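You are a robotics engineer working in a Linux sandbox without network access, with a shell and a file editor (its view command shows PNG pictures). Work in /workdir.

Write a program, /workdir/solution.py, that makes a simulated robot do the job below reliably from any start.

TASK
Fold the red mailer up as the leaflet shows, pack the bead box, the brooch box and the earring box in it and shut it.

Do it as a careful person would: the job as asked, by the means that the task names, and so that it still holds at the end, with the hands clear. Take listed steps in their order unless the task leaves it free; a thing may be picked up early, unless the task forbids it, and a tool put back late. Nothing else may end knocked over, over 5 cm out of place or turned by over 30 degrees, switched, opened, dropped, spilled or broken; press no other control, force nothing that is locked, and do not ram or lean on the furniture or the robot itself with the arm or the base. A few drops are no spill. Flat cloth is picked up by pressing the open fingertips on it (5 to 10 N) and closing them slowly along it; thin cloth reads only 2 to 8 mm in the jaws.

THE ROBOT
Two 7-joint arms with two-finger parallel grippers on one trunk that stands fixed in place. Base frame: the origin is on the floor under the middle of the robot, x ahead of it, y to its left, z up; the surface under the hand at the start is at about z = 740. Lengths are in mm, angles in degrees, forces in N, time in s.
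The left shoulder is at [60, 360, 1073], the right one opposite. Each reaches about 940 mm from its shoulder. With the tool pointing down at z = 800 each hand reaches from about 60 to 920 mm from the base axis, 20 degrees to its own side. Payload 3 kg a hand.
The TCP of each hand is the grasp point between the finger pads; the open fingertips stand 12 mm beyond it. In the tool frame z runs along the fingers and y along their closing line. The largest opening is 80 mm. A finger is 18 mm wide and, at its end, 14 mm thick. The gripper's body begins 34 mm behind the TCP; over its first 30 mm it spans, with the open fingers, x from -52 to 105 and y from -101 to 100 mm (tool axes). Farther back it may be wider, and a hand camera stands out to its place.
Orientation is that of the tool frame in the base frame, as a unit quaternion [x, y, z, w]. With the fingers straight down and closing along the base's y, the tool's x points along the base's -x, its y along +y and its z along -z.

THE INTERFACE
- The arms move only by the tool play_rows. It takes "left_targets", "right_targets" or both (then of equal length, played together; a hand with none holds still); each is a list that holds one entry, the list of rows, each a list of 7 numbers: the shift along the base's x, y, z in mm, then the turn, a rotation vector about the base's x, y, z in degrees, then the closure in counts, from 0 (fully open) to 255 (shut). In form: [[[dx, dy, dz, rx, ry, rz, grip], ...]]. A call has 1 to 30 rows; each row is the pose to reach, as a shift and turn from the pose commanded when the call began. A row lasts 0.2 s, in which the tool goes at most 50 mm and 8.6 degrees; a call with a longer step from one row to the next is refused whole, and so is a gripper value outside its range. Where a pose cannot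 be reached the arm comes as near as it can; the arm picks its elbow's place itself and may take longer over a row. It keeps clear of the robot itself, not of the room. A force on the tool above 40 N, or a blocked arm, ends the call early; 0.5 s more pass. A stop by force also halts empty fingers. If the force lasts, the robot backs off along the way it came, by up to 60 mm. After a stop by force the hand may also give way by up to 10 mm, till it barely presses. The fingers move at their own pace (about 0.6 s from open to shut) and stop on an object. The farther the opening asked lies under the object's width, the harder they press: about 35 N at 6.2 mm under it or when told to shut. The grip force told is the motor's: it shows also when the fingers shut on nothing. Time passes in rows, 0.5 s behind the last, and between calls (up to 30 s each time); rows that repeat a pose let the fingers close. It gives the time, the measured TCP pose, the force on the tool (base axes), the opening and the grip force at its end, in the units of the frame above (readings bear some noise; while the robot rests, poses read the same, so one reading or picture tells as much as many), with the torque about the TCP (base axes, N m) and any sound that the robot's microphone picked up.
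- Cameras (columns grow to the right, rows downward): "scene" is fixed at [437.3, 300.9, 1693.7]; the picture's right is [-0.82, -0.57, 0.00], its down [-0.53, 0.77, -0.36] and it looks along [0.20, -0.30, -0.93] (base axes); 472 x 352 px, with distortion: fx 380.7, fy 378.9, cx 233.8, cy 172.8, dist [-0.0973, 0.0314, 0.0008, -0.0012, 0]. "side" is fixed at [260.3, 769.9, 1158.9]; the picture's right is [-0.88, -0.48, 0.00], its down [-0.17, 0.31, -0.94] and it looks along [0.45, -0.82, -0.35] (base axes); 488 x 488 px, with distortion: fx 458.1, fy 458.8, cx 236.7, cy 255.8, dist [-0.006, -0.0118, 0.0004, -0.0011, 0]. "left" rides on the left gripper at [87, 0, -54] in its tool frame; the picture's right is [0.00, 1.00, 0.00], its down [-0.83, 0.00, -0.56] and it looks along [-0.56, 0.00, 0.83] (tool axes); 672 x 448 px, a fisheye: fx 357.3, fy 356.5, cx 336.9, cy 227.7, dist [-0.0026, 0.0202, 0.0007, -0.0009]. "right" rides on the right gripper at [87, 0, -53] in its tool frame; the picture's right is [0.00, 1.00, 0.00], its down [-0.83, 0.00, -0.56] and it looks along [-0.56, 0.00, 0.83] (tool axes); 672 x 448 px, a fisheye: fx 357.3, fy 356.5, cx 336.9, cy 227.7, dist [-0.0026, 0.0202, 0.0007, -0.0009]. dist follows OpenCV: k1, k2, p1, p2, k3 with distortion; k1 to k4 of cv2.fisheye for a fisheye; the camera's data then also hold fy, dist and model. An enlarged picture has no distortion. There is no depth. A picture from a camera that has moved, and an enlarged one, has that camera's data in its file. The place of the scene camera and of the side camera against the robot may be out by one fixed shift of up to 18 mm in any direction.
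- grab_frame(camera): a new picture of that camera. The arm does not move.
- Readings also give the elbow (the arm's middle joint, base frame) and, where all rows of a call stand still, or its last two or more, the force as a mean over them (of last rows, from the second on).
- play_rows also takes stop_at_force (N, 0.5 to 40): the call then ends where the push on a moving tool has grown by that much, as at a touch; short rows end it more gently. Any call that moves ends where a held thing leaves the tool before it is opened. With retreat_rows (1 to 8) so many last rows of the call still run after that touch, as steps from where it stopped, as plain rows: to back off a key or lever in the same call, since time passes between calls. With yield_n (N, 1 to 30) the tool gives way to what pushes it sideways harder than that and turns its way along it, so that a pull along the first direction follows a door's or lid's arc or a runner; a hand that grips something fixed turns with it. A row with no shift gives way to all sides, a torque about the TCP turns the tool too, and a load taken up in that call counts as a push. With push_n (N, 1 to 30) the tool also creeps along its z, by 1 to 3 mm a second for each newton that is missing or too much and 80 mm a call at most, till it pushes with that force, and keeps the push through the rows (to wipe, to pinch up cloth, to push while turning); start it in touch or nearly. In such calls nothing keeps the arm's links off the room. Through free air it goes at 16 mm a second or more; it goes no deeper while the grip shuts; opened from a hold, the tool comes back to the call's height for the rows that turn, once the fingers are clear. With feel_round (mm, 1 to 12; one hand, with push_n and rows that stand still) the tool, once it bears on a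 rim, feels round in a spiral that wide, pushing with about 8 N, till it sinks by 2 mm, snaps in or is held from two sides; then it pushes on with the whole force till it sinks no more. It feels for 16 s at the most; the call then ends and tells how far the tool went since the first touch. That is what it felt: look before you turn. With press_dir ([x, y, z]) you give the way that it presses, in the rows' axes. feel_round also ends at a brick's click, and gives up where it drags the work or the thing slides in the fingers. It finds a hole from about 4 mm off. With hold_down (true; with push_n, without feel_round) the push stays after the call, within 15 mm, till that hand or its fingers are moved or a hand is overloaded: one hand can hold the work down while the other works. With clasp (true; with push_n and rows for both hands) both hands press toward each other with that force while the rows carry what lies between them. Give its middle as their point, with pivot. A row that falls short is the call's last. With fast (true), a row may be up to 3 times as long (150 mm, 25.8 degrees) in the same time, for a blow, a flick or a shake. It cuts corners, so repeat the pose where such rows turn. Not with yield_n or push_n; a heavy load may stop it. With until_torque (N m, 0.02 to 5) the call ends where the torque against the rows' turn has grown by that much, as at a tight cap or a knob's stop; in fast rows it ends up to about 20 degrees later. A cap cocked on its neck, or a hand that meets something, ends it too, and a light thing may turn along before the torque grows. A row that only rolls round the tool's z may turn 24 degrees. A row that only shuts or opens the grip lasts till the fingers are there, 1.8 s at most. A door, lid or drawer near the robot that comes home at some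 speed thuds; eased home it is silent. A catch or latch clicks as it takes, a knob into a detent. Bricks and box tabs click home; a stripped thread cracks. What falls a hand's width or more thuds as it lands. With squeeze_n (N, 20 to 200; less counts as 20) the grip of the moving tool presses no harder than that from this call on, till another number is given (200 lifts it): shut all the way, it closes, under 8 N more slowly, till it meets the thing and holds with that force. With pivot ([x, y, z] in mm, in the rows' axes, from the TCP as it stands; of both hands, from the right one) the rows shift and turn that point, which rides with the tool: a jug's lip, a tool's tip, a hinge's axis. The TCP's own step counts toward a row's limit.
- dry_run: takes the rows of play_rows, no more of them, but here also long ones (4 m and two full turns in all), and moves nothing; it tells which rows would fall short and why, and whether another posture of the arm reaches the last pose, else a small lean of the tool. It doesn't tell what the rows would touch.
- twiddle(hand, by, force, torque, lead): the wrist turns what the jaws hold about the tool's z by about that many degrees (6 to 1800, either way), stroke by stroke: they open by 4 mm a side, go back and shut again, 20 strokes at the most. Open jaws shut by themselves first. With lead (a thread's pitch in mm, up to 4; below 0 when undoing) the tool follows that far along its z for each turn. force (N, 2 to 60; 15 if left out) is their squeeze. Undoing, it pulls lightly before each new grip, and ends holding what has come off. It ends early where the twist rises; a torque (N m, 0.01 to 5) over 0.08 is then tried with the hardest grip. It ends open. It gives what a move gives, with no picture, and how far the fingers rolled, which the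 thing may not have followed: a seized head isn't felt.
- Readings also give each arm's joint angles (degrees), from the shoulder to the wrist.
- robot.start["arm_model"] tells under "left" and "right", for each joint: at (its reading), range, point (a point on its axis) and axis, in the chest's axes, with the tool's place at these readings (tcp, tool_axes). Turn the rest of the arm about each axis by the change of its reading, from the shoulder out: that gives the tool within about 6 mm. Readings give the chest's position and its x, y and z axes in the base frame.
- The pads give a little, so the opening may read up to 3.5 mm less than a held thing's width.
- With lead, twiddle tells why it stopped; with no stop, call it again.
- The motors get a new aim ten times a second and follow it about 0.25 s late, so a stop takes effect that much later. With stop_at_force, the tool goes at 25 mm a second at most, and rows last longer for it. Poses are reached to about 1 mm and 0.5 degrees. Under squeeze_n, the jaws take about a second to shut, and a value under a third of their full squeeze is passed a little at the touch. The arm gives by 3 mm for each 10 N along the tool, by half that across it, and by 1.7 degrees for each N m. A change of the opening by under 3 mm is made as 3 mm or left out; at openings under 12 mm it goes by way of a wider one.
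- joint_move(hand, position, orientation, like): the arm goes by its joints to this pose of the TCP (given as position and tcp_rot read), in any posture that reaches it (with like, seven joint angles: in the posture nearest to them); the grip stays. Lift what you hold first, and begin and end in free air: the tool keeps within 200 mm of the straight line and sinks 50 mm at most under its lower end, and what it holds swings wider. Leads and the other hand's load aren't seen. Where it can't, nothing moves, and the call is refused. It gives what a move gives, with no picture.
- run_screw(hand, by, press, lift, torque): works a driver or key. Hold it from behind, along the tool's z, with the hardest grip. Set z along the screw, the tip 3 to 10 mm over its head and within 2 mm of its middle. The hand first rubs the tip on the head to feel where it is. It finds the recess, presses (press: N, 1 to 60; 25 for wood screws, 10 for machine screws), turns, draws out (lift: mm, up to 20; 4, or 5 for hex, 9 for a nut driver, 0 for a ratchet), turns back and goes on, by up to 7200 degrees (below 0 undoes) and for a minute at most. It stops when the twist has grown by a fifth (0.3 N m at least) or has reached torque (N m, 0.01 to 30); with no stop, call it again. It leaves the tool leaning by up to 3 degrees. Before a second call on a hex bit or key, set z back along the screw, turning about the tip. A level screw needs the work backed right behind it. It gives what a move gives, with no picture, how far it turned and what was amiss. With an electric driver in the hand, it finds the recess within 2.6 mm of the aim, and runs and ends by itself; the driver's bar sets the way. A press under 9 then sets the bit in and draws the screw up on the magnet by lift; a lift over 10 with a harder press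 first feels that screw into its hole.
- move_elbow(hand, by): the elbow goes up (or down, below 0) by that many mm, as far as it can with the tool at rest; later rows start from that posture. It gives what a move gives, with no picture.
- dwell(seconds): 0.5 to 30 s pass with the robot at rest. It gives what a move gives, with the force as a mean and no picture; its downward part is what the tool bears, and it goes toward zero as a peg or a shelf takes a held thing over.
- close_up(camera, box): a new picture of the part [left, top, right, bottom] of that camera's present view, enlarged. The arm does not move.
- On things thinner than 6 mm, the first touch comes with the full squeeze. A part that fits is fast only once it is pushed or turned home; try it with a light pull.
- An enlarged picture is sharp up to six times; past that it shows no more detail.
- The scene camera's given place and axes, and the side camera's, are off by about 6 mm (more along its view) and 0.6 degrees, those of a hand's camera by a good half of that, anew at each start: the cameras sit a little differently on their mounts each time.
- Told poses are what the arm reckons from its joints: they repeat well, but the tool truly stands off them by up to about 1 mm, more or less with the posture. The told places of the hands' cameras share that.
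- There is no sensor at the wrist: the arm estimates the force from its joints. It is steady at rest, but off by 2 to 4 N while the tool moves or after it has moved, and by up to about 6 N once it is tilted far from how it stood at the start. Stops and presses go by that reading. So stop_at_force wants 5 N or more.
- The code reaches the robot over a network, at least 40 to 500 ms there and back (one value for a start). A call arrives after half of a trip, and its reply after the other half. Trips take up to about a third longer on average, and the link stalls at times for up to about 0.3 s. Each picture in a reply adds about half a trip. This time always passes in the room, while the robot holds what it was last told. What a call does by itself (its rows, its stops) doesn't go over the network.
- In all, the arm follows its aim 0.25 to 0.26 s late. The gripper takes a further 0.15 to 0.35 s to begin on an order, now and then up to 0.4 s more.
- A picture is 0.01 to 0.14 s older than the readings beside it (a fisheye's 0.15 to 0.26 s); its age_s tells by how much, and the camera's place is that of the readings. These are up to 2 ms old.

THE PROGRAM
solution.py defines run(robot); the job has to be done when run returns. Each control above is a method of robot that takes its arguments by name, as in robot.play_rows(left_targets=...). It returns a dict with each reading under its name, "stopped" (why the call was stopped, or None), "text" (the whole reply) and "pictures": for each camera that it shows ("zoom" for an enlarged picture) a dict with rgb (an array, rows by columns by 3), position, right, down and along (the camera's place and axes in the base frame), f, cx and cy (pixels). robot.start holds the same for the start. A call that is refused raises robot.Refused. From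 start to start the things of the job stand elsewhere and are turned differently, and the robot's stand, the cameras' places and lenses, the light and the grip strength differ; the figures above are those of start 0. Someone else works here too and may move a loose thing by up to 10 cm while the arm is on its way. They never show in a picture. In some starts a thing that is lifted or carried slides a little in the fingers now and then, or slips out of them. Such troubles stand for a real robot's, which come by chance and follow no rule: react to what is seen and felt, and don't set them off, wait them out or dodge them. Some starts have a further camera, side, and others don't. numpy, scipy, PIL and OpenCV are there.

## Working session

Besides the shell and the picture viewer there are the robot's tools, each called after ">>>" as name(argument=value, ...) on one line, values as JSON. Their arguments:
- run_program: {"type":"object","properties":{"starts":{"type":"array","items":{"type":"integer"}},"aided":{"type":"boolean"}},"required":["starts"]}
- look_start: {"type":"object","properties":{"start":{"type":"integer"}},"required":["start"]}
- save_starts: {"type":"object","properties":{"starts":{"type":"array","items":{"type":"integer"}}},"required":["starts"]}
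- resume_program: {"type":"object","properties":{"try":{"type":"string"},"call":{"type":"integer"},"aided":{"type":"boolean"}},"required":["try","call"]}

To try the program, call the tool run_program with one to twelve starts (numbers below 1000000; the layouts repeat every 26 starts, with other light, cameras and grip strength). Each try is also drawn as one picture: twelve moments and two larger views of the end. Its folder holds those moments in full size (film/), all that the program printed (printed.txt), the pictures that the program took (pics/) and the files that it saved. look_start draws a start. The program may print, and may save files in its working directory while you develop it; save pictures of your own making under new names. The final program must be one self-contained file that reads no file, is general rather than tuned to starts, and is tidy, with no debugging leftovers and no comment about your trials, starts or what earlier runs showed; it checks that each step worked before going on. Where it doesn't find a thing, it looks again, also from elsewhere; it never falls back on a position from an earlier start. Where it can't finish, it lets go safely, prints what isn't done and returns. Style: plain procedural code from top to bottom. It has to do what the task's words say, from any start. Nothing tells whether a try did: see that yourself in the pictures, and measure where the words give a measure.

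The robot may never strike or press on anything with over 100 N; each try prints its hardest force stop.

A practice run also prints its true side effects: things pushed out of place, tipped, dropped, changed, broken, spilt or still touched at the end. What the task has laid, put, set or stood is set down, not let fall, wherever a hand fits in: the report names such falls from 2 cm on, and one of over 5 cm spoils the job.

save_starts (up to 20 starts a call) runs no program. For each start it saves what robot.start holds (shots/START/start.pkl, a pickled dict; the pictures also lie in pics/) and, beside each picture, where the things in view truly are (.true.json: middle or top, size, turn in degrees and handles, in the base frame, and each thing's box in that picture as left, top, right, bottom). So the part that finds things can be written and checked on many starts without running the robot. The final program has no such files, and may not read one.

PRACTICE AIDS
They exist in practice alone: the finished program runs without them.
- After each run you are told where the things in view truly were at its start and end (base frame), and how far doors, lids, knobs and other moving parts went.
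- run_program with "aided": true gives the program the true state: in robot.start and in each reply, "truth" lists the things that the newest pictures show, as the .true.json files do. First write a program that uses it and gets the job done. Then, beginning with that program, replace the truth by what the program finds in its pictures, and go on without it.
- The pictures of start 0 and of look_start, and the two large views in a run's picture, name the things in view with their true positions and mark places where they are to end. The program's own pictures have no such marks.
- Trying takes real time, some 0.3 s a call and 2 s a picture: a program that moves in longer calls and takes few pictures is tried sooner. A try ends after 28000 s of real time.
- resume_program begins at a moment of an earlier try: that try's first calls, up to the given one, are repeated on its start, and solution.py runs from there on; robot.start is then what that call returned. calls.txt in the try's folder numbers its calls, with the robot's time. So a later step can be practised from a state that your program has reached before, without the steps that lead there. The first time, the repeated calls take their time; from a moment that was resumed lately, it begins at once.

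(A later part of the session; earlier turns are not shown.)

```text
truly, parts that move: red mailer back wall turns from 90 (shut) to 0 (open) degrees: -0 at the start, -0 to 143.4 on the way, 89.4 at the end; red mailer right outer wall turns from 90 (shut) to 0 (open) degrees: -0 at the start, -1.1 to 90.4 on the way, 89.6 at the end; red mailer right back ear turns from 90 (shut) to 0 (open) degrees: 0 at the start, -15.8 to 135.2 on the way, 89.4 at the end; red mailer front wall turns from 90 (shut) to 0 (open) degrees: 0 at the start, 0 to 140.5 on the way, 90 at the end; red mailer right wall top turns from 90 (shut) to 0 (open) degrees: -0 at the start, -0.6 to 91.2 on the way, 89.5 at the end; red mailer right front ear turns from 90 (shut) to 0 (open) degrees: -0 at the start, -8.3 to 131.4 on the way, 89.4 at the end; red mailer lid turns from 90 (shut) to 0 (open) degrees: -0 at the start, -0.2 to 7.5 on the way, 0 at the end; red mailer right lid wing turns from 90 (shut) to 0 (open) degrees: 0 at the start, 0 to 0.8 on the way, 0.5 at the end
Trouble: a pose is out of reach.
Trouble: a pose is out of reach.
Trouble: a pose is out of reach.

start 109: the program ran to its end; ended at 130 s after 57 calls; force stops 1, the hardest at 40 N; side effects: order box front is still touched; order box flap is still touched; buffing cloth is still touched; picture: runs/036_start109/film.png
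truly, at the start (base frame, mm): red mailer middle [635.0, -175.0, 742.0], turned -131.0 degrees; bead box middle [707.0, 107.0, 754.0], turned -148.0 degrees; red mailer inside top [638.0, -177.0, 743.0], turned -131.0 degrees; brooch box middle [671.0, 176.0, 754.0], turned -152.0 degrees; earring box middle [635.0, 245.0, 754.0], turned -157.0 degrees; red mailer right wall top middle [534.0, -292.0, 742.0], turned to 0.0 degrees (shut 90.0, open 0.0); red mailer right outer wall middle [556.0, -265.0, 742.0], turned to -0.0 degrees (shut 90.0, open 0.0); red mailer right inner wall middle [511.0, -317.0, 742.0], turned to 0.0 degrees (shut 90.0, open 0.0); red mailer right front ear middle [503.0, -203.0, 742.0], turned to -0.0 degrees (shut 90.0, open 0.0); red mailer right back ear middle [626.0, -309.0, 742.0], turned to -0.0 degrees (shut 90.0, open 0.0); red mailer right lid wing middle [694.0, -358.0, 742.0], turned to -0.0 degrees (shut 90.0, open 0.0); red mailer front wall middle [572.0, -121.0, 742.0], turned to 0.0 degrees (shut 90.0, open 0.0); red mailer back wall middle [698.0, -229.0, 742.0], turned to 0.1 degrees (shut 90.0, open 0.0); red mailer lid middle [759.0, -282.0, 742.0], turned to 0.2 degrees (shut 90.0, open 0.0); narrow plywood board middle [671.0, 176.0, 743.0], turned -152.0 degrees; red mailer left front ear middle [643.0, -40.0, 742.0], turned to 0.0 degrees (shut 90.0, open 0.0)
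truly, at the end (base frame, mm): red mailer middle [641.0, -171.0, 742.0], turned -130.0 degrees; bead box middle [707.0, 107.0, 754.0], turned -148.0 degrees; red mailer inside top [644.0, -174.0, 743.0], turned -130.0 degrees; brooch box middle [671.0, 176.0, 754.0], turned -152.0 degrees; earring box middle [635.0, 245.0, 754.0], turned -157.0 degrees; red mailer front wall middle [593.0, -131.0, 771.0], turned to 68.9 degrees (shut 90.0, open 0.0); red mailer tuck flap middle [828.0, -325.0, 742.0], turned to 0.3 degrees (shut 90.0, open 0.0); blue cloth middle [887.0, -385.0, 754.0], its own corners [[946.0, -404.0, 741.0], [967.0, -289.0, 741.0], [794.0, -428.0, 741.0], [871.0, -507.0, 741.0]], 32% lying open; red mailer left front ear middle [661.0, -49.0, 770.0], turned to 0.0 degrees (shut 90.0, open 0.0); red mailer right lid wing middle [704.0, -353.0, 742.0], turned to 0.3 degrees (shut 90.0, open 0.0); red mailer left outer wall middle [717.0, -78.0, 742.0], turned to 0.0 degrees (shut 90.0, open 0.0); red mailer lid middle [768.0, -276.0, 742.0], turned to -0.0 degrees (shut 90.0, open 0.0); red mailer left wall top middle [739.0, -52.0, 742.0], turned to -0.0 degrees (shut 90.0, open 0.0); red mailer right front ear middle [524.0, -214.0, 770.0], turned to 0.0 degrees (shut 90.0, open 0.0); red mailer back wall middle [705.0, -224.0, 742.0], turned to 0.4 degrees (shut 90.0, open 0.0); red mailer left inner wall middle [761.0, -25.0, 742.0], turned to -0.0 degrees (shut 90.0, open 0.0)
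truly, parts that move: red mailer right wall top turns from 90 (shut) to 0 (open) degrees: 0 at the start, 0 to 0 on the way, -0 at the end; red mailer right outer wall turns from 90 (shut) to 0 (open) degrees: -0 at the start, -0 to 0.5 on the way, 0.4 at the end; red mailer right inner wall turns from 90 (shut) to 0 (open) degrees: 0 at the start, 0 to 0 on the way, -0 at the end; red mailer right front ear turns from 90 (shut) to 0 (open) degrees: -0 at the start, -0 to -0 on the way, 0 at the end; red mailer right back ear turns from 90 (shut) to 0 (open) degrees: -0 at the start, -0 to 0.1 on the way, 0.1 at the end; red mailer right lid wing turns from 90 (shut) to 0 (open) degrees: -0 at the start, -0 to 0.3 on the way, 0.3 at the end; red mailer front wall turns from 90 (shut) to 0 (open) degrees: 0 at the start, 0 to 69.5 on the way, 68.9 at the end; red mailer back wall turns from 90 (shut) to 0 (open) degrees: 0.1 at the start, 0 to 0.6 on the way, 0.4 at the end

start 116: the program ran to its end; ended at 1003 s after 440 calls; force stops 0; side effects: order box left roll is still touched; picture: runs/036_start116/film.png
truly, at the start (base frame, mm): red mailer middle [619.0, -257.0, 741.0], turned -82.0 degrees; bead box middle [625.0, 37.0, 754.0], turned -167.0 degrees; red mailer inside top [623.0, -256.0, 743.0], turned -82.0 degrees; brooch box middle [614.0, 114.0, 754.0], turned -172.0 degrees; earring box middle [602.0, 191.0, 754.0], turned -176.0 degrees; narrow plywood board middle [614.0, 114.0, 743.0], turned -172.0 degrees; red mailer right front ear middle [553.0, -375.0, 741.0], turned to -0.0 degrees (shut 90.0, open 0.0); red mailer front wall middle [538.0, -268.0, 741.0], turned to 0.0 degrees (shut 90.0, open 0.0);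 red mailer right outer wall middle [636.0, -376.0, 741.0], turned to -0.0 degrees (shut 90.0, open 0.0); red mailer right wall top middle [640.0, -410.0, 741.0], turned to -0.0 degrees (shut 90.0, open 0.0); red mailer left front ear middle [524.0, -161.0, 741.0], turned to -0.0 degrees (shut 90.0, open 0.0); red mailer right inner wall middle [645.0, -444.0, 741.0], turned to -0.0 degrees (shut 90.0, open 0.0); green clay slug middle [552.0, 445.0, 752.0], turned -90.0 degrees; yellow clay slug middle [608.0, 445.0, 752.0], turned -90.0 degrees; red mailer right back ear middle [715.0, -352.0, 741.0], turned to 0.0 degrees (shut 90.0, open 0.0); red mailer left outer wall middle [603.0, -138.0, 741.0], turned to -0.0 degrees (shut 90.0, open 0.0)
truly, at the end (base frame, mm): red mailer middle [541.0, -277.0, 741.0], turned -90.0 degrees; bead box middle [536.0, -232.0, 751.0], turned 180.0 degrees; red mailer inside top [545.0, -278.0, 743.0], turned -90.0 degrees; brooch box middle [537.0, -318.0, 751.0], turned -90.0 degrees; earring box middle [535.0, -272.0, 751.0], turned 179.0 degrees; red mailer left wall top middle [542.0, -193.0, 804.0], turned to 94.4 degrees (shut 90.0, open 0.0); red mailer left outer wall middle [542.0, -189.0, 773.0], turned to 90.4 degrees (shut 90.0, open 0.0); red mailer left inner wall middle [542.0, -196.0, 773.0], turned to 85.2 degrees (shut 90.0, open 0.0); red mailer left lid wing middle [570.0, -204.0, 854.0], turned to 97.6 degrees (shut 90.0, open 0.0); red mailer left front ear middle [513.0, -192.0, 771.0], turned to 90.1 degrees (shut 90.0, open 0.0); red mailer left back ear middle [571.0, -193.0, 771.0], turned to 90.1 degrees (shut 90.0, open 0.0); red mailer right lid wing middle [592.0, -378.0, 854.0], turned to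 -0.5 degrees (shut 90.0, open 0.0); red mailer lid middle [593.0, -278.0, 854.0], turned to -0.4 degrees (shut 90.0, open 0.0); red mailer front wall middle [490.0, -277.0, 773.0], turned to 90.1 degrees (shut 90.0, open 0.0); red mailer back wall middle [593.0, -278.0, 773.0], turned to 90.2 degrees (shut 90.0, open 0.0); red mailer right wall top middle [540.0, -363.0, 805.0], turned to 90.1 degrees (shut 90.0, open 0.0)
truly, parts that move: red mailer right front ear turns from 90 (shut) to 0 (open) degrees: -0 at the start, -7.8 to 133.2 on the way, 89.4 at the end; red mailer front wall turns from 90 (shut) to 0 (open) degrees: 0 at the start, 0 to 140.3 on the way, 90.1 at the end; red mailer right outer wall turns from 90 (shut) to 0 (open) degrees: -0 at the start, -1.5 to 90.4 on the way, 89.6 at the end; red mailer right wall top turns from 90 (shut) to 0 (open) degrees: -0 at the start, -0.6 to 94.9 on the way, 90.1 at the end; red mailer left front ear turns from 90 (shut) to 0 (open) degrees: -0 at the start, -7.8 to 138.1 on the way, 90.1 at the end; red mailer right inner wall turns from 90 (shut) to 0 (open) degrees: -0 at the start, -0 to 111.1 on the way, 89.2 at the end; red mailer right back ear turns from 90 (shut) to 0 (open) degrees: 0 at the start, -22.8 to 138.2 on the way, 89.4 at the end; red mailer left outer wall turns from 90 (shut) to 0 (open) degrees: -0 at the start, -0.7 to 90.4 on the way, 90.4 at the end
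Trouble: a pose is out of reach.

start 118: the program ran to its end; ended at 667 s after 306 calls; force stops 0; side effects: order box right side is still touched; order box right inner is still touched; picture: runs/036_start118/film.png
truly, at the start (base frame, mm): red mailer middle [622.0, -246.0, 741.0], turned -104.0 degrees; bead box middle [590.0, 209.0, 754.0], turned 53.0 degrees; red mailer inside top [626.0, -247.0, 743.0], turned -104.0 degrees; brooch box middle [648.0, 157.0, 754.0], turned 48.0 degrees; earring box middle [706.0, 105.0, 754.0], turned 43.0 degrees; narrow plywood board middle [648.0, 157.0, 743.0], turned 48.0 degrees; red mailer left inner wall middle [667.0, -62.0, 741.0], turned to -0.0 degrees (shut 90.0, open 0.0); red mailer front wall middle [541.0, -226.0, 741.0], turned to 0.0 degrees (shut 90.0, open 0.0); red mailer right front ear middle [517.0, -331.0, 741.0], turned to -0.0 degrees (shut 90.0, open 0.0); mailer leaflet middle [923.0, 226.0, 873.0], turned -85.0 degrees; red mailer left wall top middle [659.0, -95.0, 741.0], turned to -0.0 degrees (shut 90.0, open 0.0); red mailer left front ear middle [568.0, -122.0, 741.0], turned to -0.0 degrees (shut 90.0, open 0.0); red mailer right outer wall middle [593.0, -362.0, 741.0], turned to -0.0 degrees (shut 90.0, open 0.0); red mailer left outer wall middle [650.0, -129.0, 741.0], turned to -0.0 degrees (shut 90.0, open 0.0); red mailer right wall top middle [585.0, -396.0, 741.0], turned to -0.0 degrees (shut 90.0, open 0.0); red mailer back wall middle [702.0, -266.0, 741.0], turned to -0.0 degrees (shut 90.0, open 0.0)
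truly, at the end (base frame, mm): red mailer middle [574.0, -187.0, 742.0], turned -94.0 degrees; bead box middle [590.0, 209.0, 754.0], turned 53.0 degrees; red mailer inside top [578.0, -188.0, 743.0], turned -94.0 degrees; brooch box middle [648.0, 157.0, 754.0], turned 48.0 degrees; earring box middle [706.0, 105.0, 754.0], turned 43.0 degrees; red mailer right front ear middle [539.0, -270.0, 772.0], turned to 89.5 degrees (shut 90.0, open 0.0); red mailer right outer wall middle [568.0, -275.0, 773.0], turned to 89.8 degrees (shut 90.0, open 0.0); red mailer right inner wall middle [568.0, -269.0, 775.0], turned to 102.6 degrees (shut 90.0, open 0.0); red mailer right wall top middle [568.0, -272.0, 805.0], turned to 77.7 degrees (shut 90.0, open 0.0); red mailer right back ear middle [601.0, -275.0, 774.0], turned to 89.4 degrees (shut 90.0, open 0.0); red mailer front wall middle [523.0, -184.0, 773.0], turned to 89.6 degrees (shut 90.0, open 0.0); red mailer left front ear middle [551.0, -96.0, 772.0], turned to 79.4 degrees (shut 90.0, open 0.0); red mailer back wall middle [630.0, -191.0, 773.0], turned to 82.7 degrees (shut 90.0, open 0.0); red mailer right lid wing middle [632.0, -292.0, 853.0], turned to 0.5 degrees (shut 90.0, open 0.0); red mailer left lid wing middle [646.0, -92.0, 853.0], turned to 0.1 degrees (shut 90.0, open 0.0); red mailer left back ear middle [614.0, -101.0, 774.0], turned to 78.6 degrees (shut 90.0, open 0.0)
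truly, parts that move: red mailer left inner wall turns from 90 (shut) to 0 (open) degrees: -0 at the start, -0 to 2.1 on the way, 0.9 at the end; red mailer front wall turns from 90 (shut) to 0 (open) degrees: 0 at the start, 0 to 140.5 on the way, 89.6 at the end; red mailer right front ear turns from 90 (shut) to 0 (open) degrees: -0 at the start, -8.1 to 130.4 on the way, 89.5 at the end; red mailer left wall top turns from 90 (shut) to 0 (open) degrees: -0 at the start, -0.7 to 2.5 on the way, 0.8 at the end; red mailer left front ear turns from 90 (shut) to 0 (open) degrees: -0 at the start, -8.1 to 135 on the way, 79.4 at the end; red mailer right outer wall turns from 90 (shut) to 0 (open) degrees: -0 at the start, -0.9 to 90.4 on the way, 89.8 at the end; red mailer left outer wall turns from 90 (shut) to 0 (open) degrees: -0 at the start, -1 to 6.1 on the way, 0.5 at the end; red mailer right wall top turns from 90 (shut) to 0 (open) degrees: -0 at the start, -0.6 to 90.1 on the way, 77.7 at the end
Trouble: a pose is out of reach.
Trouble: a pose is out of reach.

start 119: the program ran to its end; ended at 694 s after 321 calls; force stops 0; side effects: order box right side is still touched; order box right inner is still touched; order box right roll is still touched; picture: runs/036_start119/film.png
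truly, at the start (base frame, mm): red mailer middle [539.0, -205.0, 741.0], turned -79.0 degrees; bead box middle [674.0, 37.0, 754.0], turned 161.0 degrees; red mailer inside top [543.0, -204.0, 743.0], turned -79.0 degrees; brooch box middle [705.0, 108.0, 754.0], turned 157.0 degrees; earring box middle [736.0, 180.0, 754.0], turned 152.0 degrees; red mailer right outer wall middle [562.0, -322.0, 741.0], turned to -0.0 degrees (shut 90.0, open 0.0); red mailer right front ear middle [480.0, -326.0, 741.0], turned to -0.0 degrees (shut 90.0, open 0.0); red mailer right wall top middle [569.0, -357.0, 741.0], turned to -0.0 degrees (shut 90.0, open 0.0); red mailer right inner wall middle [575.0, -390.0, 741.0], turned to -0.0 degrees (shut 90.0, open 0.0); red mailer right back ear middle [640.0, -295.0, 741.0], turned to 0.0 degrees (shut 90.0, open 0.0); red mailer front wall middle [458.0, -220.0, 741.0], turned to -0.0 degrees (shut 90.0, open 0.0); red mailer left inner wall middle [504.0, -19.0, 741.0], turned to -0.0 degrees (shut 90.0, open 0.0); red mailer back wall middle [621.0, -189.0, 741.0], turned to -0.0 degrees (shut 90.0, open 0.0); narrow plywood board middle [705.0, 108.0, 743.0], turned 157.0 degrees; red mailer left wall top middle [510.0, -53.0, 741.0], turned to -0.0 degrees (shut 90.0, open 0.0); red mailer right lid wing middle [720.0, -272.0, 741.0], turned to 0.0 degrees (shut 90.0, open 0.0)
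truly, at the end (base frame, mm): red mailer middle [563.0, -240.0, 742.0], turned -91.0 degrees; bead box middle [674.0, 37.0, 754.0], turned 161.0 degrees; red mailer inside top [567.0, -240.0, 743.0], turned -91.0 degrees; brooch box middle [705.0, 108.0, 754.0], turned 157.0 degrees; earring box middle [736.0, 180.0, 754.0], turned 152.0 degrees; red mailer right outer wall middle [562.0, -328.0, 773.0], turned to 90.4 degrees (shut 90.0, open 0.0); red mailer right inner wall middle [562.0, -322.0, 777.0], turned to 120.4 degrees (shut 90.0, open 0.0); red mailer right front ear middle [533.0, -324.0, 772.0], turned to 89.9 degrees (shut 90.0, open 0.0); red mailer right wall top middle [562.0, -325.0, 806.0], turned to 59.2 degrees (shut 90.0, open 0.0); red mailer right back ear middle [597.0, -325.0, 775.0], turned to 89.9 degrees (shut 90.0, open 0.0); red mailer front wall middle [511.0, -239.0, 773.0], turned to 89.6 degrees (shut 90.0, open 0.0); red mailer left front ear middle [535.0, -150.0, 773.0], turned to 78.7 degrees (shut 90.0, open 0.0); red mailer back wall middle [621.0, -241.0, 773.0], turned to 79.2 degrees (shut 90.0, open 0.0); red mailer right lid wing middle [633.0, -341.0, 852.0], turned to 0.4 degrees (shut 90.0, open 0.0); red mailer left lid wing middle [637.0, -141.0, 853.0], turned to 0.1 degrees (shut 90.0, open 0.0); red mailer left back ear middle [600.0, -151.0, 776.0], turned to 78.4 degrees (shut 90.0, open 0.0)
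truly, parts that move: red mailer right outer wall turns from 90 (shut) to 0 (open) degrees: -0 at the start, -1.3 to 90.4 on the way, 90.4 at the end; red mailer right front ear turns from 90 (shut) to 0 (open) degrees: -0 at the start, -7.7 to 130.5 on the way, 89.9 at the end; red mailer right wall top turns from 90 (shut) to 0 (open) degrees: -0 at the start, -0.6 to 69.2 on the way, 59.2 at the end; red mailer right inner wall turns from 90 (shut) to 0 (open) degrees: -0 at the start, -0 to 122.3 on the way, 120.4 at the end; red mailer right back ear turns from 90 (shut) to 0 (open) degrees: 0 at the start, -12.5 to 134.2 on the way, 89.9 at the end; red mailer front wall turns from 90 (shut) to 0 (open) degrees: -0 at the start, -0 to 140.2 on the way, 89.6 at the end; red mailer left inner wall turns from 90 (shut) to 0 (open) degrees: -0 at the start, -0 to 2.2 on the way, 0.8 at the end; red mailer back wall turns from 90 (shut) to 0 (open) degrees: -0 at the start, -0 to 142.2 on the way, 79.2 at the end
Trouble: a pose is out of reach.
Trouble: a pose is out of reach.

start 121: the program ran to its end; ended at 110 s after 51 calls; force stops 0; side effects: order box is still touched; order box back is still touched; picture: runs/036_start121/film.png
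truly, at the start (base frame, mm): red mailer middle [633.0, -197.0, 741.0], turned -109.0 degrees; bead box middle [683.0, 201.0, 754.0], turned -76.0 degrees; red mailer inside top [636.0, -198.0, 743.0], turned -109.0 degrees; brooch box middle [606.0, 189.0, 754.0], turned -81.0 degrees; earring box middle [529.0, 177.0, 754.0], turned -86.0 degrees; narrow plywood board middle [606.0, 189.0, 743.0], turned -81.0 degrees; red mailer right outer wall middle [595.0, -310.0, 741.0], turned to -0.0 degrees (shut 90.0, open 0.0); red mailer right wall top middle [583.0, -343.0, 741.0], turned to -0.0 degrees (shut 90.0, open 0.0); red mailer right back ear middle [676.0, -324.0, 741.0], turned to 0.0 degrees (shut 90.0, open 0.0); red mailer right inner wall middle [573.0, -376.0, 741.0], turned to -0.0 degrees (shut 90.0, open 0.0); red mailer right front ear middle [521.0, -273.0, 741.0], turned to -0.0 degrees (shut 90.0, open 0.0); red mailer back wall middle [712.0, -223.0, 741.0], turned to -0.0 degrees (shut 90.0, open 0.0); red mailer right lid wing middle [757.0, -344.0, 741.0], turned to 0.0 degrees (shut 90.0, open 0.0); red mailer front wall middle [554.0, -170.0, 741.0], turned to 0.0 degrees (shut 90.0, open 0.0); red mailer lid middle [789.0, -249.0, 741.0], turned to -0.0 degrees (shut 90.0, open 0.0); red mailer left front ear middle [590.0, -69.0, 741.0], turned to -0.0 degrees (shut 90.0, open 0.0)
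truly, at the end (base frame, mm): red mailer middle [635.0, -196.0, 741.0], turned -109.0 degrees; bead box middle [683.0, 201.0, 754.0], turned -76.0 degrees; red mailer inside top [639.0, -198.0, 743.0], turned -109.0 degrees; brooch box middle [606.0, 189.0, 754.0], turned -81.0 degrees; earring box middle [529.0, 177.0, 754.0], turned -86.0 degrees; red mailer right back ear middle [678.0, -324.0, 742.0], turned to 0.1 degrees (shut 90.0, open 0.0); red mailer front wall middle [557.0, -170.0, 742.0], turned to 0.0 degrees (shut 90.0, open 0.0); red mailer back wall middle [714.0, -223.0, 741.0], turned to 0.0 degrees (shut 90.0, open 0.0); red mailer left front ear middle [593.0, -68.0, 742.0], turned to 0.0 degrees (shut 90.0, open 0.0); red mailer right outer wall middle [597.0, -310.0, 742.0], turned to 0.0 degrees (shut 90.0, open 0.0); red mailer right lid wing middle [759.0, -344.0, 742.0], turned to 0.1 degrees (shut 90.0, open 0.0); red mailer right wall top middle [585.0, -343.0, 742.0], turned to -0.0 degrees (shut 90.0, open 0.0); red mailer lid middle [791.0, -249.0, 742.0], turned to 0.0 degrees (shut 90.0, open 0.0); red mailer left outer wall middle [674.0, -83.0, 742.0], turned to -0.0 degrees (shut 90.0, open 0.0); red mailer left wall top middle [685.0, -50.0, 742.0], turned to -0.0 degrees (shut 90.0, open 0.0); red mailer right inner wall middle [574.0, -375.0, 742.0], turned to -0.0 degrees (shut 90.0, open 0.0)
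truly, parts that move: red mailer right outer wall turns from 90 (shut) to 0 (open) degrees: -0 at the start, -0 to -0 on the way, 0 at the end; red mailer right wall top turns from 90 (shut) to 0 (open) degrees: -0 at the start, -0 to -0 on the way, -0 at the end; red mailer right back ear turns from 90 (shut) to 0 (open) degrees: 0 at the start, 0 to 0.1 on the way, 0.1 at the end; red mailer right inner wall turns from 90 (shut) to 0 (open) degrees: -0 at the start, -0 to -0 on the way, -0 at the end; red mailer right front ear turns from 90 (shut) to 0 (open) degrees: -0 at the start, -0 to -0 on the way, 0 at the end; red mailer back wall turns from 90 (shut) to 0 (open) degrees: -0 at the start, -0 to -0 on the way, 0 at the end; red mailer right lid wing turns from 90 (shut) to 0 (open) degrees: 0 at the start, 0 to 0.1 on the way, 0.1 at the end; red mailer front wall turns from 90 (shut) to 0 (open) degrees: 0 at the start, 0 to 0 on the way, 0 at the end

start 122: the program ran to its end; ended at 894 s after 405 calls; force stops 0; side effects: order box left roll is still touched; picture: runs/036_start122/film.png
truly, at the start (base frame, mm): red mailer middle [509.0, -101.0, 741.0], turned -127.0 degrees; bead box middle [732.0, 210.0, 754.0], turned 44.0 degrees; red mailer inside top [512.0, -104.0, 743.0], turned -127.0 degrees; brooch box middle [782.0, 150.0, 754.0], turned 39.0 degrees; earring box middle [831.0, 89.0, 754.0], turned 35.0 degrees; red mailer back wall middle [575.0, -151.0, 741.0], turned to -0.0 degrees (shut 90.0, open 0.0); red mailer lid middle [640.0, -200.0, 741.0], turned to -0.0 degrees (shut 90.0, open 0.0); red mailer right lid wing middle [580.0, -280.0, 741.0], turned to 0.0 degrees (shut 90.0, open 0.0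); red mailer right back ear middle [510.0, -236.0, 741.0], turned to 0.0 degrees (shut 90.0, open 0.0); red mailer left lid wing middle [700.0, -120.0, 741.0], turned to 0.0 degrees (shut 90.0, open 0.0); red mailer left back ear middle [639.0, -64.0, 741.0], turned to 0.0 degrees (shut 90.0, open 0.0); red mailer tuck flap middle [703.0, -247.0, 741.0], turned to -0.0 degrees (shut 90.0, open 0.0); red mailer right outer wall middle [437.0, -197.0, 741.0], turned to -0.0 degrees (shut 90.0, open 0.0); red mailer left outer wall middle [581.0, -6.0, 741.0], turned to -0.0 degrees (shut 90.0, open 0.0); red mailer left front ear middle [508.0, 33.0, 741.0], turned to -0.0 degrees (shut 90.0, open 0.0); red mailer right wall top middle [416.0, -225.0, 741.0], turned to -0.0 degrees (shut 90.0, open 0.0)
truly, at the end (base frame, mm): red mailer middle [565.0, -176.0, 741.0], turned -95.0 degrees; bead box middle [564.0, -128.0, 751.0], turned -5.0 degrees; red mailer inside top [569.0, -176.0, 743.0], turned -95.0 degrees; brooch box middle [559.0, -215.0, 751.0], turned 85.0 degrees; earring box middle [563.0, -170.0, 751.0], turned -5.0 degrees; red mailer left wall top middle [573.0, -91.0, 804.0], turned to 94.4 degrees (shut 90.0, open 0.0); red mailer left outer wall middle [573.0, -88.0, 773.0], turned to 89.6 degrees (shut 90.0, open 0.0); red mailer left inner wall middle [572.0, -95.0, 773.0], turned to 84.9 degrees (shut 90.0, open 0.0); red mailer left lid wing middle [599.0, -104.0, 854.0], turned to 95.7 degrees (shut 90.0, open 0.0); red mailer left back ear middle [601.0, -93.0, 771.0], turned to 89.4 degrees (shut 90.0, open 0.0); red mailer left front ear middle [544.0, -89.0, 772.0], turned to 89.4 degrees (shut 90.0, open 0.0); red mailer right lid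 wing middle [607.0, -280.0, 854.0], turned to -0.3 degrees (shut 90.0, open 0.0); red mailer lid middle [616.0, -180.0, 854.0], turned to 0.7 degrees (shut 90.0, open 0.0); red mailer back wall middle [617.0, -180.0, 773.0], turned to 90.3 degrees (shut 90.0, open 0.0); red mailer front wall middle [514.0, -172.0, 773.0], turned to 90.1 degrees (shut 90.0, open 0.0); red mailer right wall top middle [558.0, -261.0, 805.0], turned to 89.3 degrees (shut 90.0, open 0.0)
truly, parts that move: red mailer back wall turns from 90 (shut) to 0 (open) degrees: -0 at the start, -0 to 143.8 on the way, 90.3 at the end; red mailer lid turns from 90 (shut) to 0 (open) degrees: -0 at the start, -0.8 to 7.4 on the way, 0.7 at the end; red mailer right lid wing turns from 90 (shut) to 0 (open) degrees: 0 at the start, -0.3 to 0.8 on the way, -0.3 at the end; red mailer right back ear turns from 90 (shut) to 0 (open) degrees: 0 at the start, -16.8 to 136.5 on the way, 89.4 at the end; red mailer left lid wing turns from 90 (shut) to 0 (open) degrees: 0 at the start, 0 to 167.4 on the way, 95.7 at the end; red mailer left back ear turns from 90 (shut) to 0 (open) degrees: 0 at the start, -16.8 to 132.5 on the way, 89.4 at the end; red mailer tuck flap turns from 90 (shut) to 0 (open) degrees: -0 at the start, -0 to 79.6 on the way, 43.9 at the end; red mailer right outer wall turns from 90 (shut) to 0 (open) degrees: -0 at the start, -0.8 to 90.4 on the way, 89.6 at the end
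Trouble: the right hand met something.
Trouble: the right hand met something.
Trouble: the right hand met something.
Trouble: the right hand met something.
Trouble while letting go: the right hand met something.
Not done: shutting the lid.

start 125: the program ran to its end; ended at 964 s after 415 calls; force stops 0; side effects: none; picture: runs/036_start125/film.png
truly, at the start (base frame, mm): red mailer middle [652.0, -262.0, 741.0], turned -107.0 degrees; bead box middle [544.0, 178.0, 754.0], turned 46.0 degrees; red mailer inside top [655.0, -263.0, 743.0], turned -107.0 degrees; brooch box middle [596.0, 119.0, 754.0], turned 41.0 degrees; earring box middle [648.0, 61.0, 754.0], turned 37.0 degrees; narrow plywood board middle [596.0, 119.0, 743.0], turned 41.0 degrees; red mailer right front ear middle [542.0, -340.0, 741.0], turned to -0.0 degrees (shut 90.0, open 0.0); red mailer front wall middle [573.0, -237.0, 741.0], turned to 0.0 degrees (shut 90.0, open 0.0); red mailer right outer wall middle [616.0, -376.0, 741.0], turned to -0.0 degrees (shut 90.0, open 0.0); red mailer right wall top middle [606.0, -410.0, 741.0], turned to -0.0 degrees (shut 90.0, open 0.0); red mailer left inner wall middle [707.0, -81.0, 741.0], turned to -0.0 degrees (shut 90.0, open 0.0); green clay slug middle [552.0, 445.0, 752.0], turned -90.0 degrees; red mailer right inner wall middle [596.0, -442.0, 741.0], turned to -0.0 degrees (shut 90.0, open 0.0); red mailer left front ear middle [606.0, -135.0, 741.0], turned to -0.0 degrees (shut 90.0, open 0.0); yellow clay slug middle [608.0, 445.0, 752.0], turned -90.0 degrees; red mailer left wall top middle [697.0, -114.0, 741.0], turned to -0.0 degrees (shut 90.0, open 0.0)
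truly, at the end (base frame, mm): red mailer middle [565.0, -246.0, 741.0], turned -91.0 degrees; bead box middle [560.0, -201.0, 751.0], turned -1.0 degrees; red mailer inside top [569.0, -246.0, 743.0], turned -91.0 degrees; brooch box middle [561.0, -285.0, 751.0], turned 90.0 degrees; earring box middle [560.0, -239.0, 751.0], turned -1.0 degrees; red mailer right wall top middle [564.0, -331.0, 805.0], turned to 89.4 degrees (shut 90.0, open 0.0); red mailer left wall top middle [566.0, -160.0, 804.0], turned to 94.5 degrees (shut 90.0, open 0.0); narrow plywood board middle [596.0, 119.0, 743.0], turned 41.0 degrees; red mailer right outer wall middle [564.0, -334.0, 773.0], turned to 89.6 degrees (shut 90.0, open 0.0); red mailer left outer wall middle [566.0, -157.0, 773.0], turned to 89.6 degrees (shut 90.0, open 0.0); red mailer right front ear middle [535.0, -330.0, 772.0], turned to 89.4 degrees (shut 90.0, open 0.0); red mailer left front ear middle [537.0, -160.0, 772.0], turned to 89.4 degrees (shut 90.0, open 0.0); red mailer right inner wall middle [564.0, -327.0, 774.0], turned to 90.0 degrees (shut 90.0, open 0.0); red mailer right lid wing middle [565.0, -320.0, 780.0], turned to 97.4 degrees (shut 90.0, open 0.0); red mailer left inner wall middle [566.0, -164.0, 773.0], turned to 84.8 degrees (shut 90.0, open 0.0); red mailer left lid wing middle [567.0, -171.0, 780.0], turned to 97.0 degrees (shut 90.0, open 0.0)
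truly, parts that move: red mailer right front ear turns from 90 (shut) to 0 (open) degrees: -0 at the start, -13.3 to 136 on the way, 89.4 at the end; red mailer front wall turns from 90 (shut) to 0 (open) degrees: 0 at the start, 0 to 142.8 on the way, 89.4 at the end; red mailer right outer wall turns from 90 (shut) to 0 (open) degrees: -0 at the start, -0.3 to 90.4 on the way, 89.6 at the end; red mailer right wall top turns from 90 (shut) to 0 (open) degrees: -0 at the start, -0.6 to 92.2 on the way, 89.4 at the end; red mailer left inner wall turns from 90 (shut) to 0 (open) degrees: -0 at the start, -0 to 110.3 on the way, 84.8 at the end; red mailer right inner wall turns from 90 (shut) to 0 (open) degrees: -0 at the start, -0.1 to 111.2 on the way, 90 at the end; red mailer left front ear turns from 90 (shut) to 0 (open) degrees: -0 at the start, -13.3 to 137.3 on the way, 89.4 at the end; red mailer left wall top turns from 90 (shut) to 0 (open) degrees: -0 at the start, -0.7 to 99.4 on the way, 94.5 at the end
The mailer is folded, packed and shut.

start 126: the program ran to its end; ended at 684 s after 330 calls; force stops 0; side effects: none; picture: runs/036_start126/film.png
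truly, at the start (base frame, mm): red mailer middle [600.0, -195.0, 741.0], turned -125.0 degrees; bead box middle [542.0, 91.0, 754.0], turned 118.0 degrees; red mailer inside top [603.0, -197.0, 743.0], turned -125.0 degrees; brooch box middle [614.0, 121.0, 754.0], turned 113.0 degrees; earring box middle [686.0, 152.0, 754.0], turned 108.0 degrees; red mailer right outer wall middle [532.0, -294.0, 741.0], turned to -0.0 degrees (shut 90.0, open 0.0); red mailer right wall top middle [512.0, -322.0, 741.0], turned to -0.0 degrees (shut 90.0, open 0.0); red mailer right inner wall middle [493.0, -350.0, 741.0], turned to -0.0 degrees (shut 90.0, open 0.0); red mailer right front ear middle [472.0, -237.0, 741.0], turned to -0.0 degrees (shut 90.0, open 0.0); red mailer right back ear middle [606.0, -330.0, 741.0], turned to 0.0 degrees (shut 90.0, open 0.0); red mailer front wall middle [532.0, -148.0, 741.0], turned to 0.0 degrees (shut 90.0, open 0.0); red mailer back wall middle [668.0, -242.0, 741.0], turned to -0.0 degrees (shut 90.0, open 0.0); narrow plywood board middle [614.0, 121.0, 743.0], turned 113.0 degrees; red mailer right lid wing middle [678.0, -371.0, 741.0], turned to 0.0 degrees (shut 90.0, open 0.0); red mailer lid middle [735.0, -288.0, 741.0], turned to -0.0 degrees (shut 90.0, open 0.0); red mailer left front ear middle [594.0, -60.0, 741.0], turned to -0.0 degrees (shut 90.0, open 0.0)
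truly, at the end (base frame, mm): red mailer middle [581.0, -235.0, 741.0], turned -95.0 degrees; bead box middle [559.0, 116.0, 754.0], turned 118.0 degrees; red mailer inside top [585.0, -235.0, 743.0], turned -95.0 degrees; brooch box middle [614.0, 121.0, 754.0], turned 113.0 degrees; earring box middle [686.0, 152.0, 754.0], turned 108.0 degrees; red mailer left lid wing middle [643.0, -140.0, 854.0], turned to 0.5 degrees (shut 90.0, open 0.0); red mailer left wall top middle [589.0, -150.0, 805.0], turned to 89.8 degrees (shut 90.0, open 0.0); narrow plywood board middle [614.0, 121.0, 743.0], turned 113.0 degrees; red mailer left outer wall middle [590.0, -146.0, 773.0], turned to 89.6 degrees (shut 90.0, open 0.0); red mailer left front ear middle [561.0, -147.0, 771.0], turned to 89.4 degrees (shut 90.0, open 0.0); red mailer left inner wall middle [589.0, -154.0, 774.0], turned to 89.5 degrees (shut 90.0, open 0.0); red mailer left back ear middle [619.0, -153.0, 772.0], turned to 89.4 degrees (shut 90.0, open 0.0); red mailer tuck flap middle [633.0, -240.0, 932.0], turned to 0.9 degrees (shut 90.0, open 0.0); red mailer lid middle [634.0, -240.0, 854.0], turned to 0.5 degrees (shut 90.0, open 0.0); red mailer front wall middle [530.0, -230.0, 773.0], turned to 90.2 degrees (shut 90.0, open 0.0); red mailer back wall middle [633.0, -240.0, 773.0], turned to 89.2 degrees (shut 90.0, open 0.0)
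truly, parts that move: red mailer right outer wall turns from 90 (shut) to 0 (open) degrees: -0 at the start, -0.5 to 90.4 on the way, 89.6 at the end; red mailer right wall top turns from 90 (shut) to 0 (open) degrees: -0 at the start, -0.6 to 91 on the way, 90.6 at the end; red mailer right inner wall turns from 90 (shut) to 0 (open) degrees: -0 at the start, -0 to 114.6 on the way, 88.7 at the end; red mailer right front ear turns from 90 (shut) to 0 (open) degrees: -0 at the start, -7.7 to 133.1 on the way, 89.4 at the end; red mailer right back ear turns from 90 (shut) to 0 (open) degrees: 0 at the start, -12.3 to 135.4 on the way, 89.4 at the end; red mailer front wall turns from 90 (shut) to 0 (open) degrees: 0 at the start, 0 to 140.2 on the way, 90.2 at the end; red mailer back wall turns from 90 (shut) to 0 (open) degrees: -0 at the start, -0 to 142.1 on the way, 89.2 at the end; red mailer right lid wing turns from 90 (shut) to 0 (open) degrees: 0 at the start, 0 to 0.7 on the way, 0.5 at the end
Trouble: the bead box is no longer where it was.
Trouble: the bead box is not seen in the mailer.

start 127: the program ran to its end; ended at 1001 s after 461 calls; force stops 0; side effects: none; picture: runs/036_start127/film.png
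truly, at the start (base frame, mm): red mailer middle [585.0, -268.0, 741.0], turned -100.0 degrees; bead box middle [515.0, 139.0, 754.0], turned 111.0 degrees; red mailer inside top [589.0, -268.0, 743.0], turned -100.0 degrees; brooch box middle [590.0, 162.0, 754.0], turned 107.0 degrees; earring box middle [664.0, 184.0, 754.0], turned 102.0 degrees; narrow plywood board middle [590.0, 162.0, 743.0], turned 107.0 degrees; red mailer front wall middle [504.0, -253.0, 741.0], turned to 0.0 degrees (shut 90.0, open 0.0); red mailer left front ear middle [523.0, -148.0, 741.0], turned to -0.0 degrees (shut 90.0, open 0.0); red mailer left outer wall middle [606.0, -149.0, 741.0], turned to -0.0 degrees (shut 90.0, open 0.0); red mailer right front ear middle [486.0, -360.0, 741.0], turned to -0.0 degrees (shut 90.0, open 0.0); red mailer left wall top middle [612.0, -115.0, 741.0], turned to -0.0 degrees (shut 90.0, open 0.0); green clay slug middle [552.0, 495.0, 752.0], turned -90.0 degrees; red mailer right outer wall middle [565.0, -386.0, 741.0], turned to -0.0 degrees (shut 90.0, open 0.0); yellow clay slug middle [608.0, 495.0, 752.0], turned -90.0 degrees; red mailer left inner wall middle [617.0, -82.0, 741.0], turned to -0.0 degrees (shut 90.0, open 0.0); red mailer back wall middle [667.0, -282.0, 741.0], turned to -0.0 degrees (shut 90.0, open 0.0)
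truly, at the end (base frame, mm): red mailer middle [575.0, -189.0, 741.0], turned -94.0 degrees; bead box middle [573.0, -143.0, 751.0], turned 177.0 degrees; red mailer inside top [579.0, -189.0, 743.0], turned -94.0 degrees; brooch box middle [569.0, -228.0, 751.0], turned 87.0 degrees; earring box middle [572.0, -181.0, 751.0], turned 177.0 degrees; red mailer right wall top middle [570.0, -274.0, 805.0], turned to 88.3 degrees (shut 90.0, open 0.0); red mailer right front ear middle [541.0, -272.0, 772.0], turned to 89.4 degrees (shut 90.0, open 0.0); red mailer right lid wing middle [571.0, -262.0, 781.0], turned to 99.1 degrees (shut 90.0, open 0.0); red mailer right outer wall middle [570.0, -277.0, 773.0], turned to 89.6 degrees (shut 90.0, open 0.0); red mailer right inner wall middle [570.0, -270.0, 774.0], turned to 91.1 degrees (shut 90.0, open 0.0); red mailer lid middle [576.0, -189.0, 804.0], turned to 89.7 degrees (shut 90.0, open 0.0); red mailer right back ear middle [598.0, -275.0, 771.0], turned to 89.5 degrees (shut 90.0, open 0.0); red mailer tuck flap middle [526.0, -186.0, 775.0], turned to 89.9 degrees (shut 90.0, open 0.0); red mailer front wall middle [523.0, -186.0, 773.0], turned to 89.3 degrees (shut 90.0, open 0.0); red mailer back wall middle [626.0, -192.0, 773.0], turned to 91.0 degrees (shut 90.0, open 0.0); red mailer left wall top middle [580.0, -104.0, 804.0], turned to 94.4 degrees (shut 90.0, open 0.0)
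truly, parts that move: red mailer front wall turns from 90 (shut) to 0 (open) degrees: 0 at the start, 0 to 142.2 on the way, 89.3 at the end; red mailer left front ear turns from 90 (shut) to 0 (open) degrees: -0 at the start, -12 to 133.6 on the way, 89.4 at the end; red mailer left outer wall turns from 90 (shut) to 0 (open) degrees: -0 at the start, -0.6 to 90.4 on the way, 89.6 at the end; red mailer right front ear turns from 90 (shut) to 0 (open) degrees: -0 at the start, -12 to 128.7 on the way, 89.4 at the end; red mailer left wall top turns from 90 (shut) to 0 (open) degrees: -0 at the start, -0.6 to 99.4 on the way, 94.4 at the end; red mailer right outer wall turns from 90 (shut) to 0 (open) degrees: -0 at the start, -0 to 90.4 on the way, 89.6 at the end; red mailer left inner wall turns from 90 (shut) to 0 (open) degrees: -0 at the start, -0 to 109 on the way, 85 at the end; red mailer back wall turns from 90 (shut) to 0 (open) degrees: -0 at the start, -0 to 142.4 on the way, 91 at the end
Trouble: the lid does not stay shut.
Trouble: the lid does not stay shut.
```

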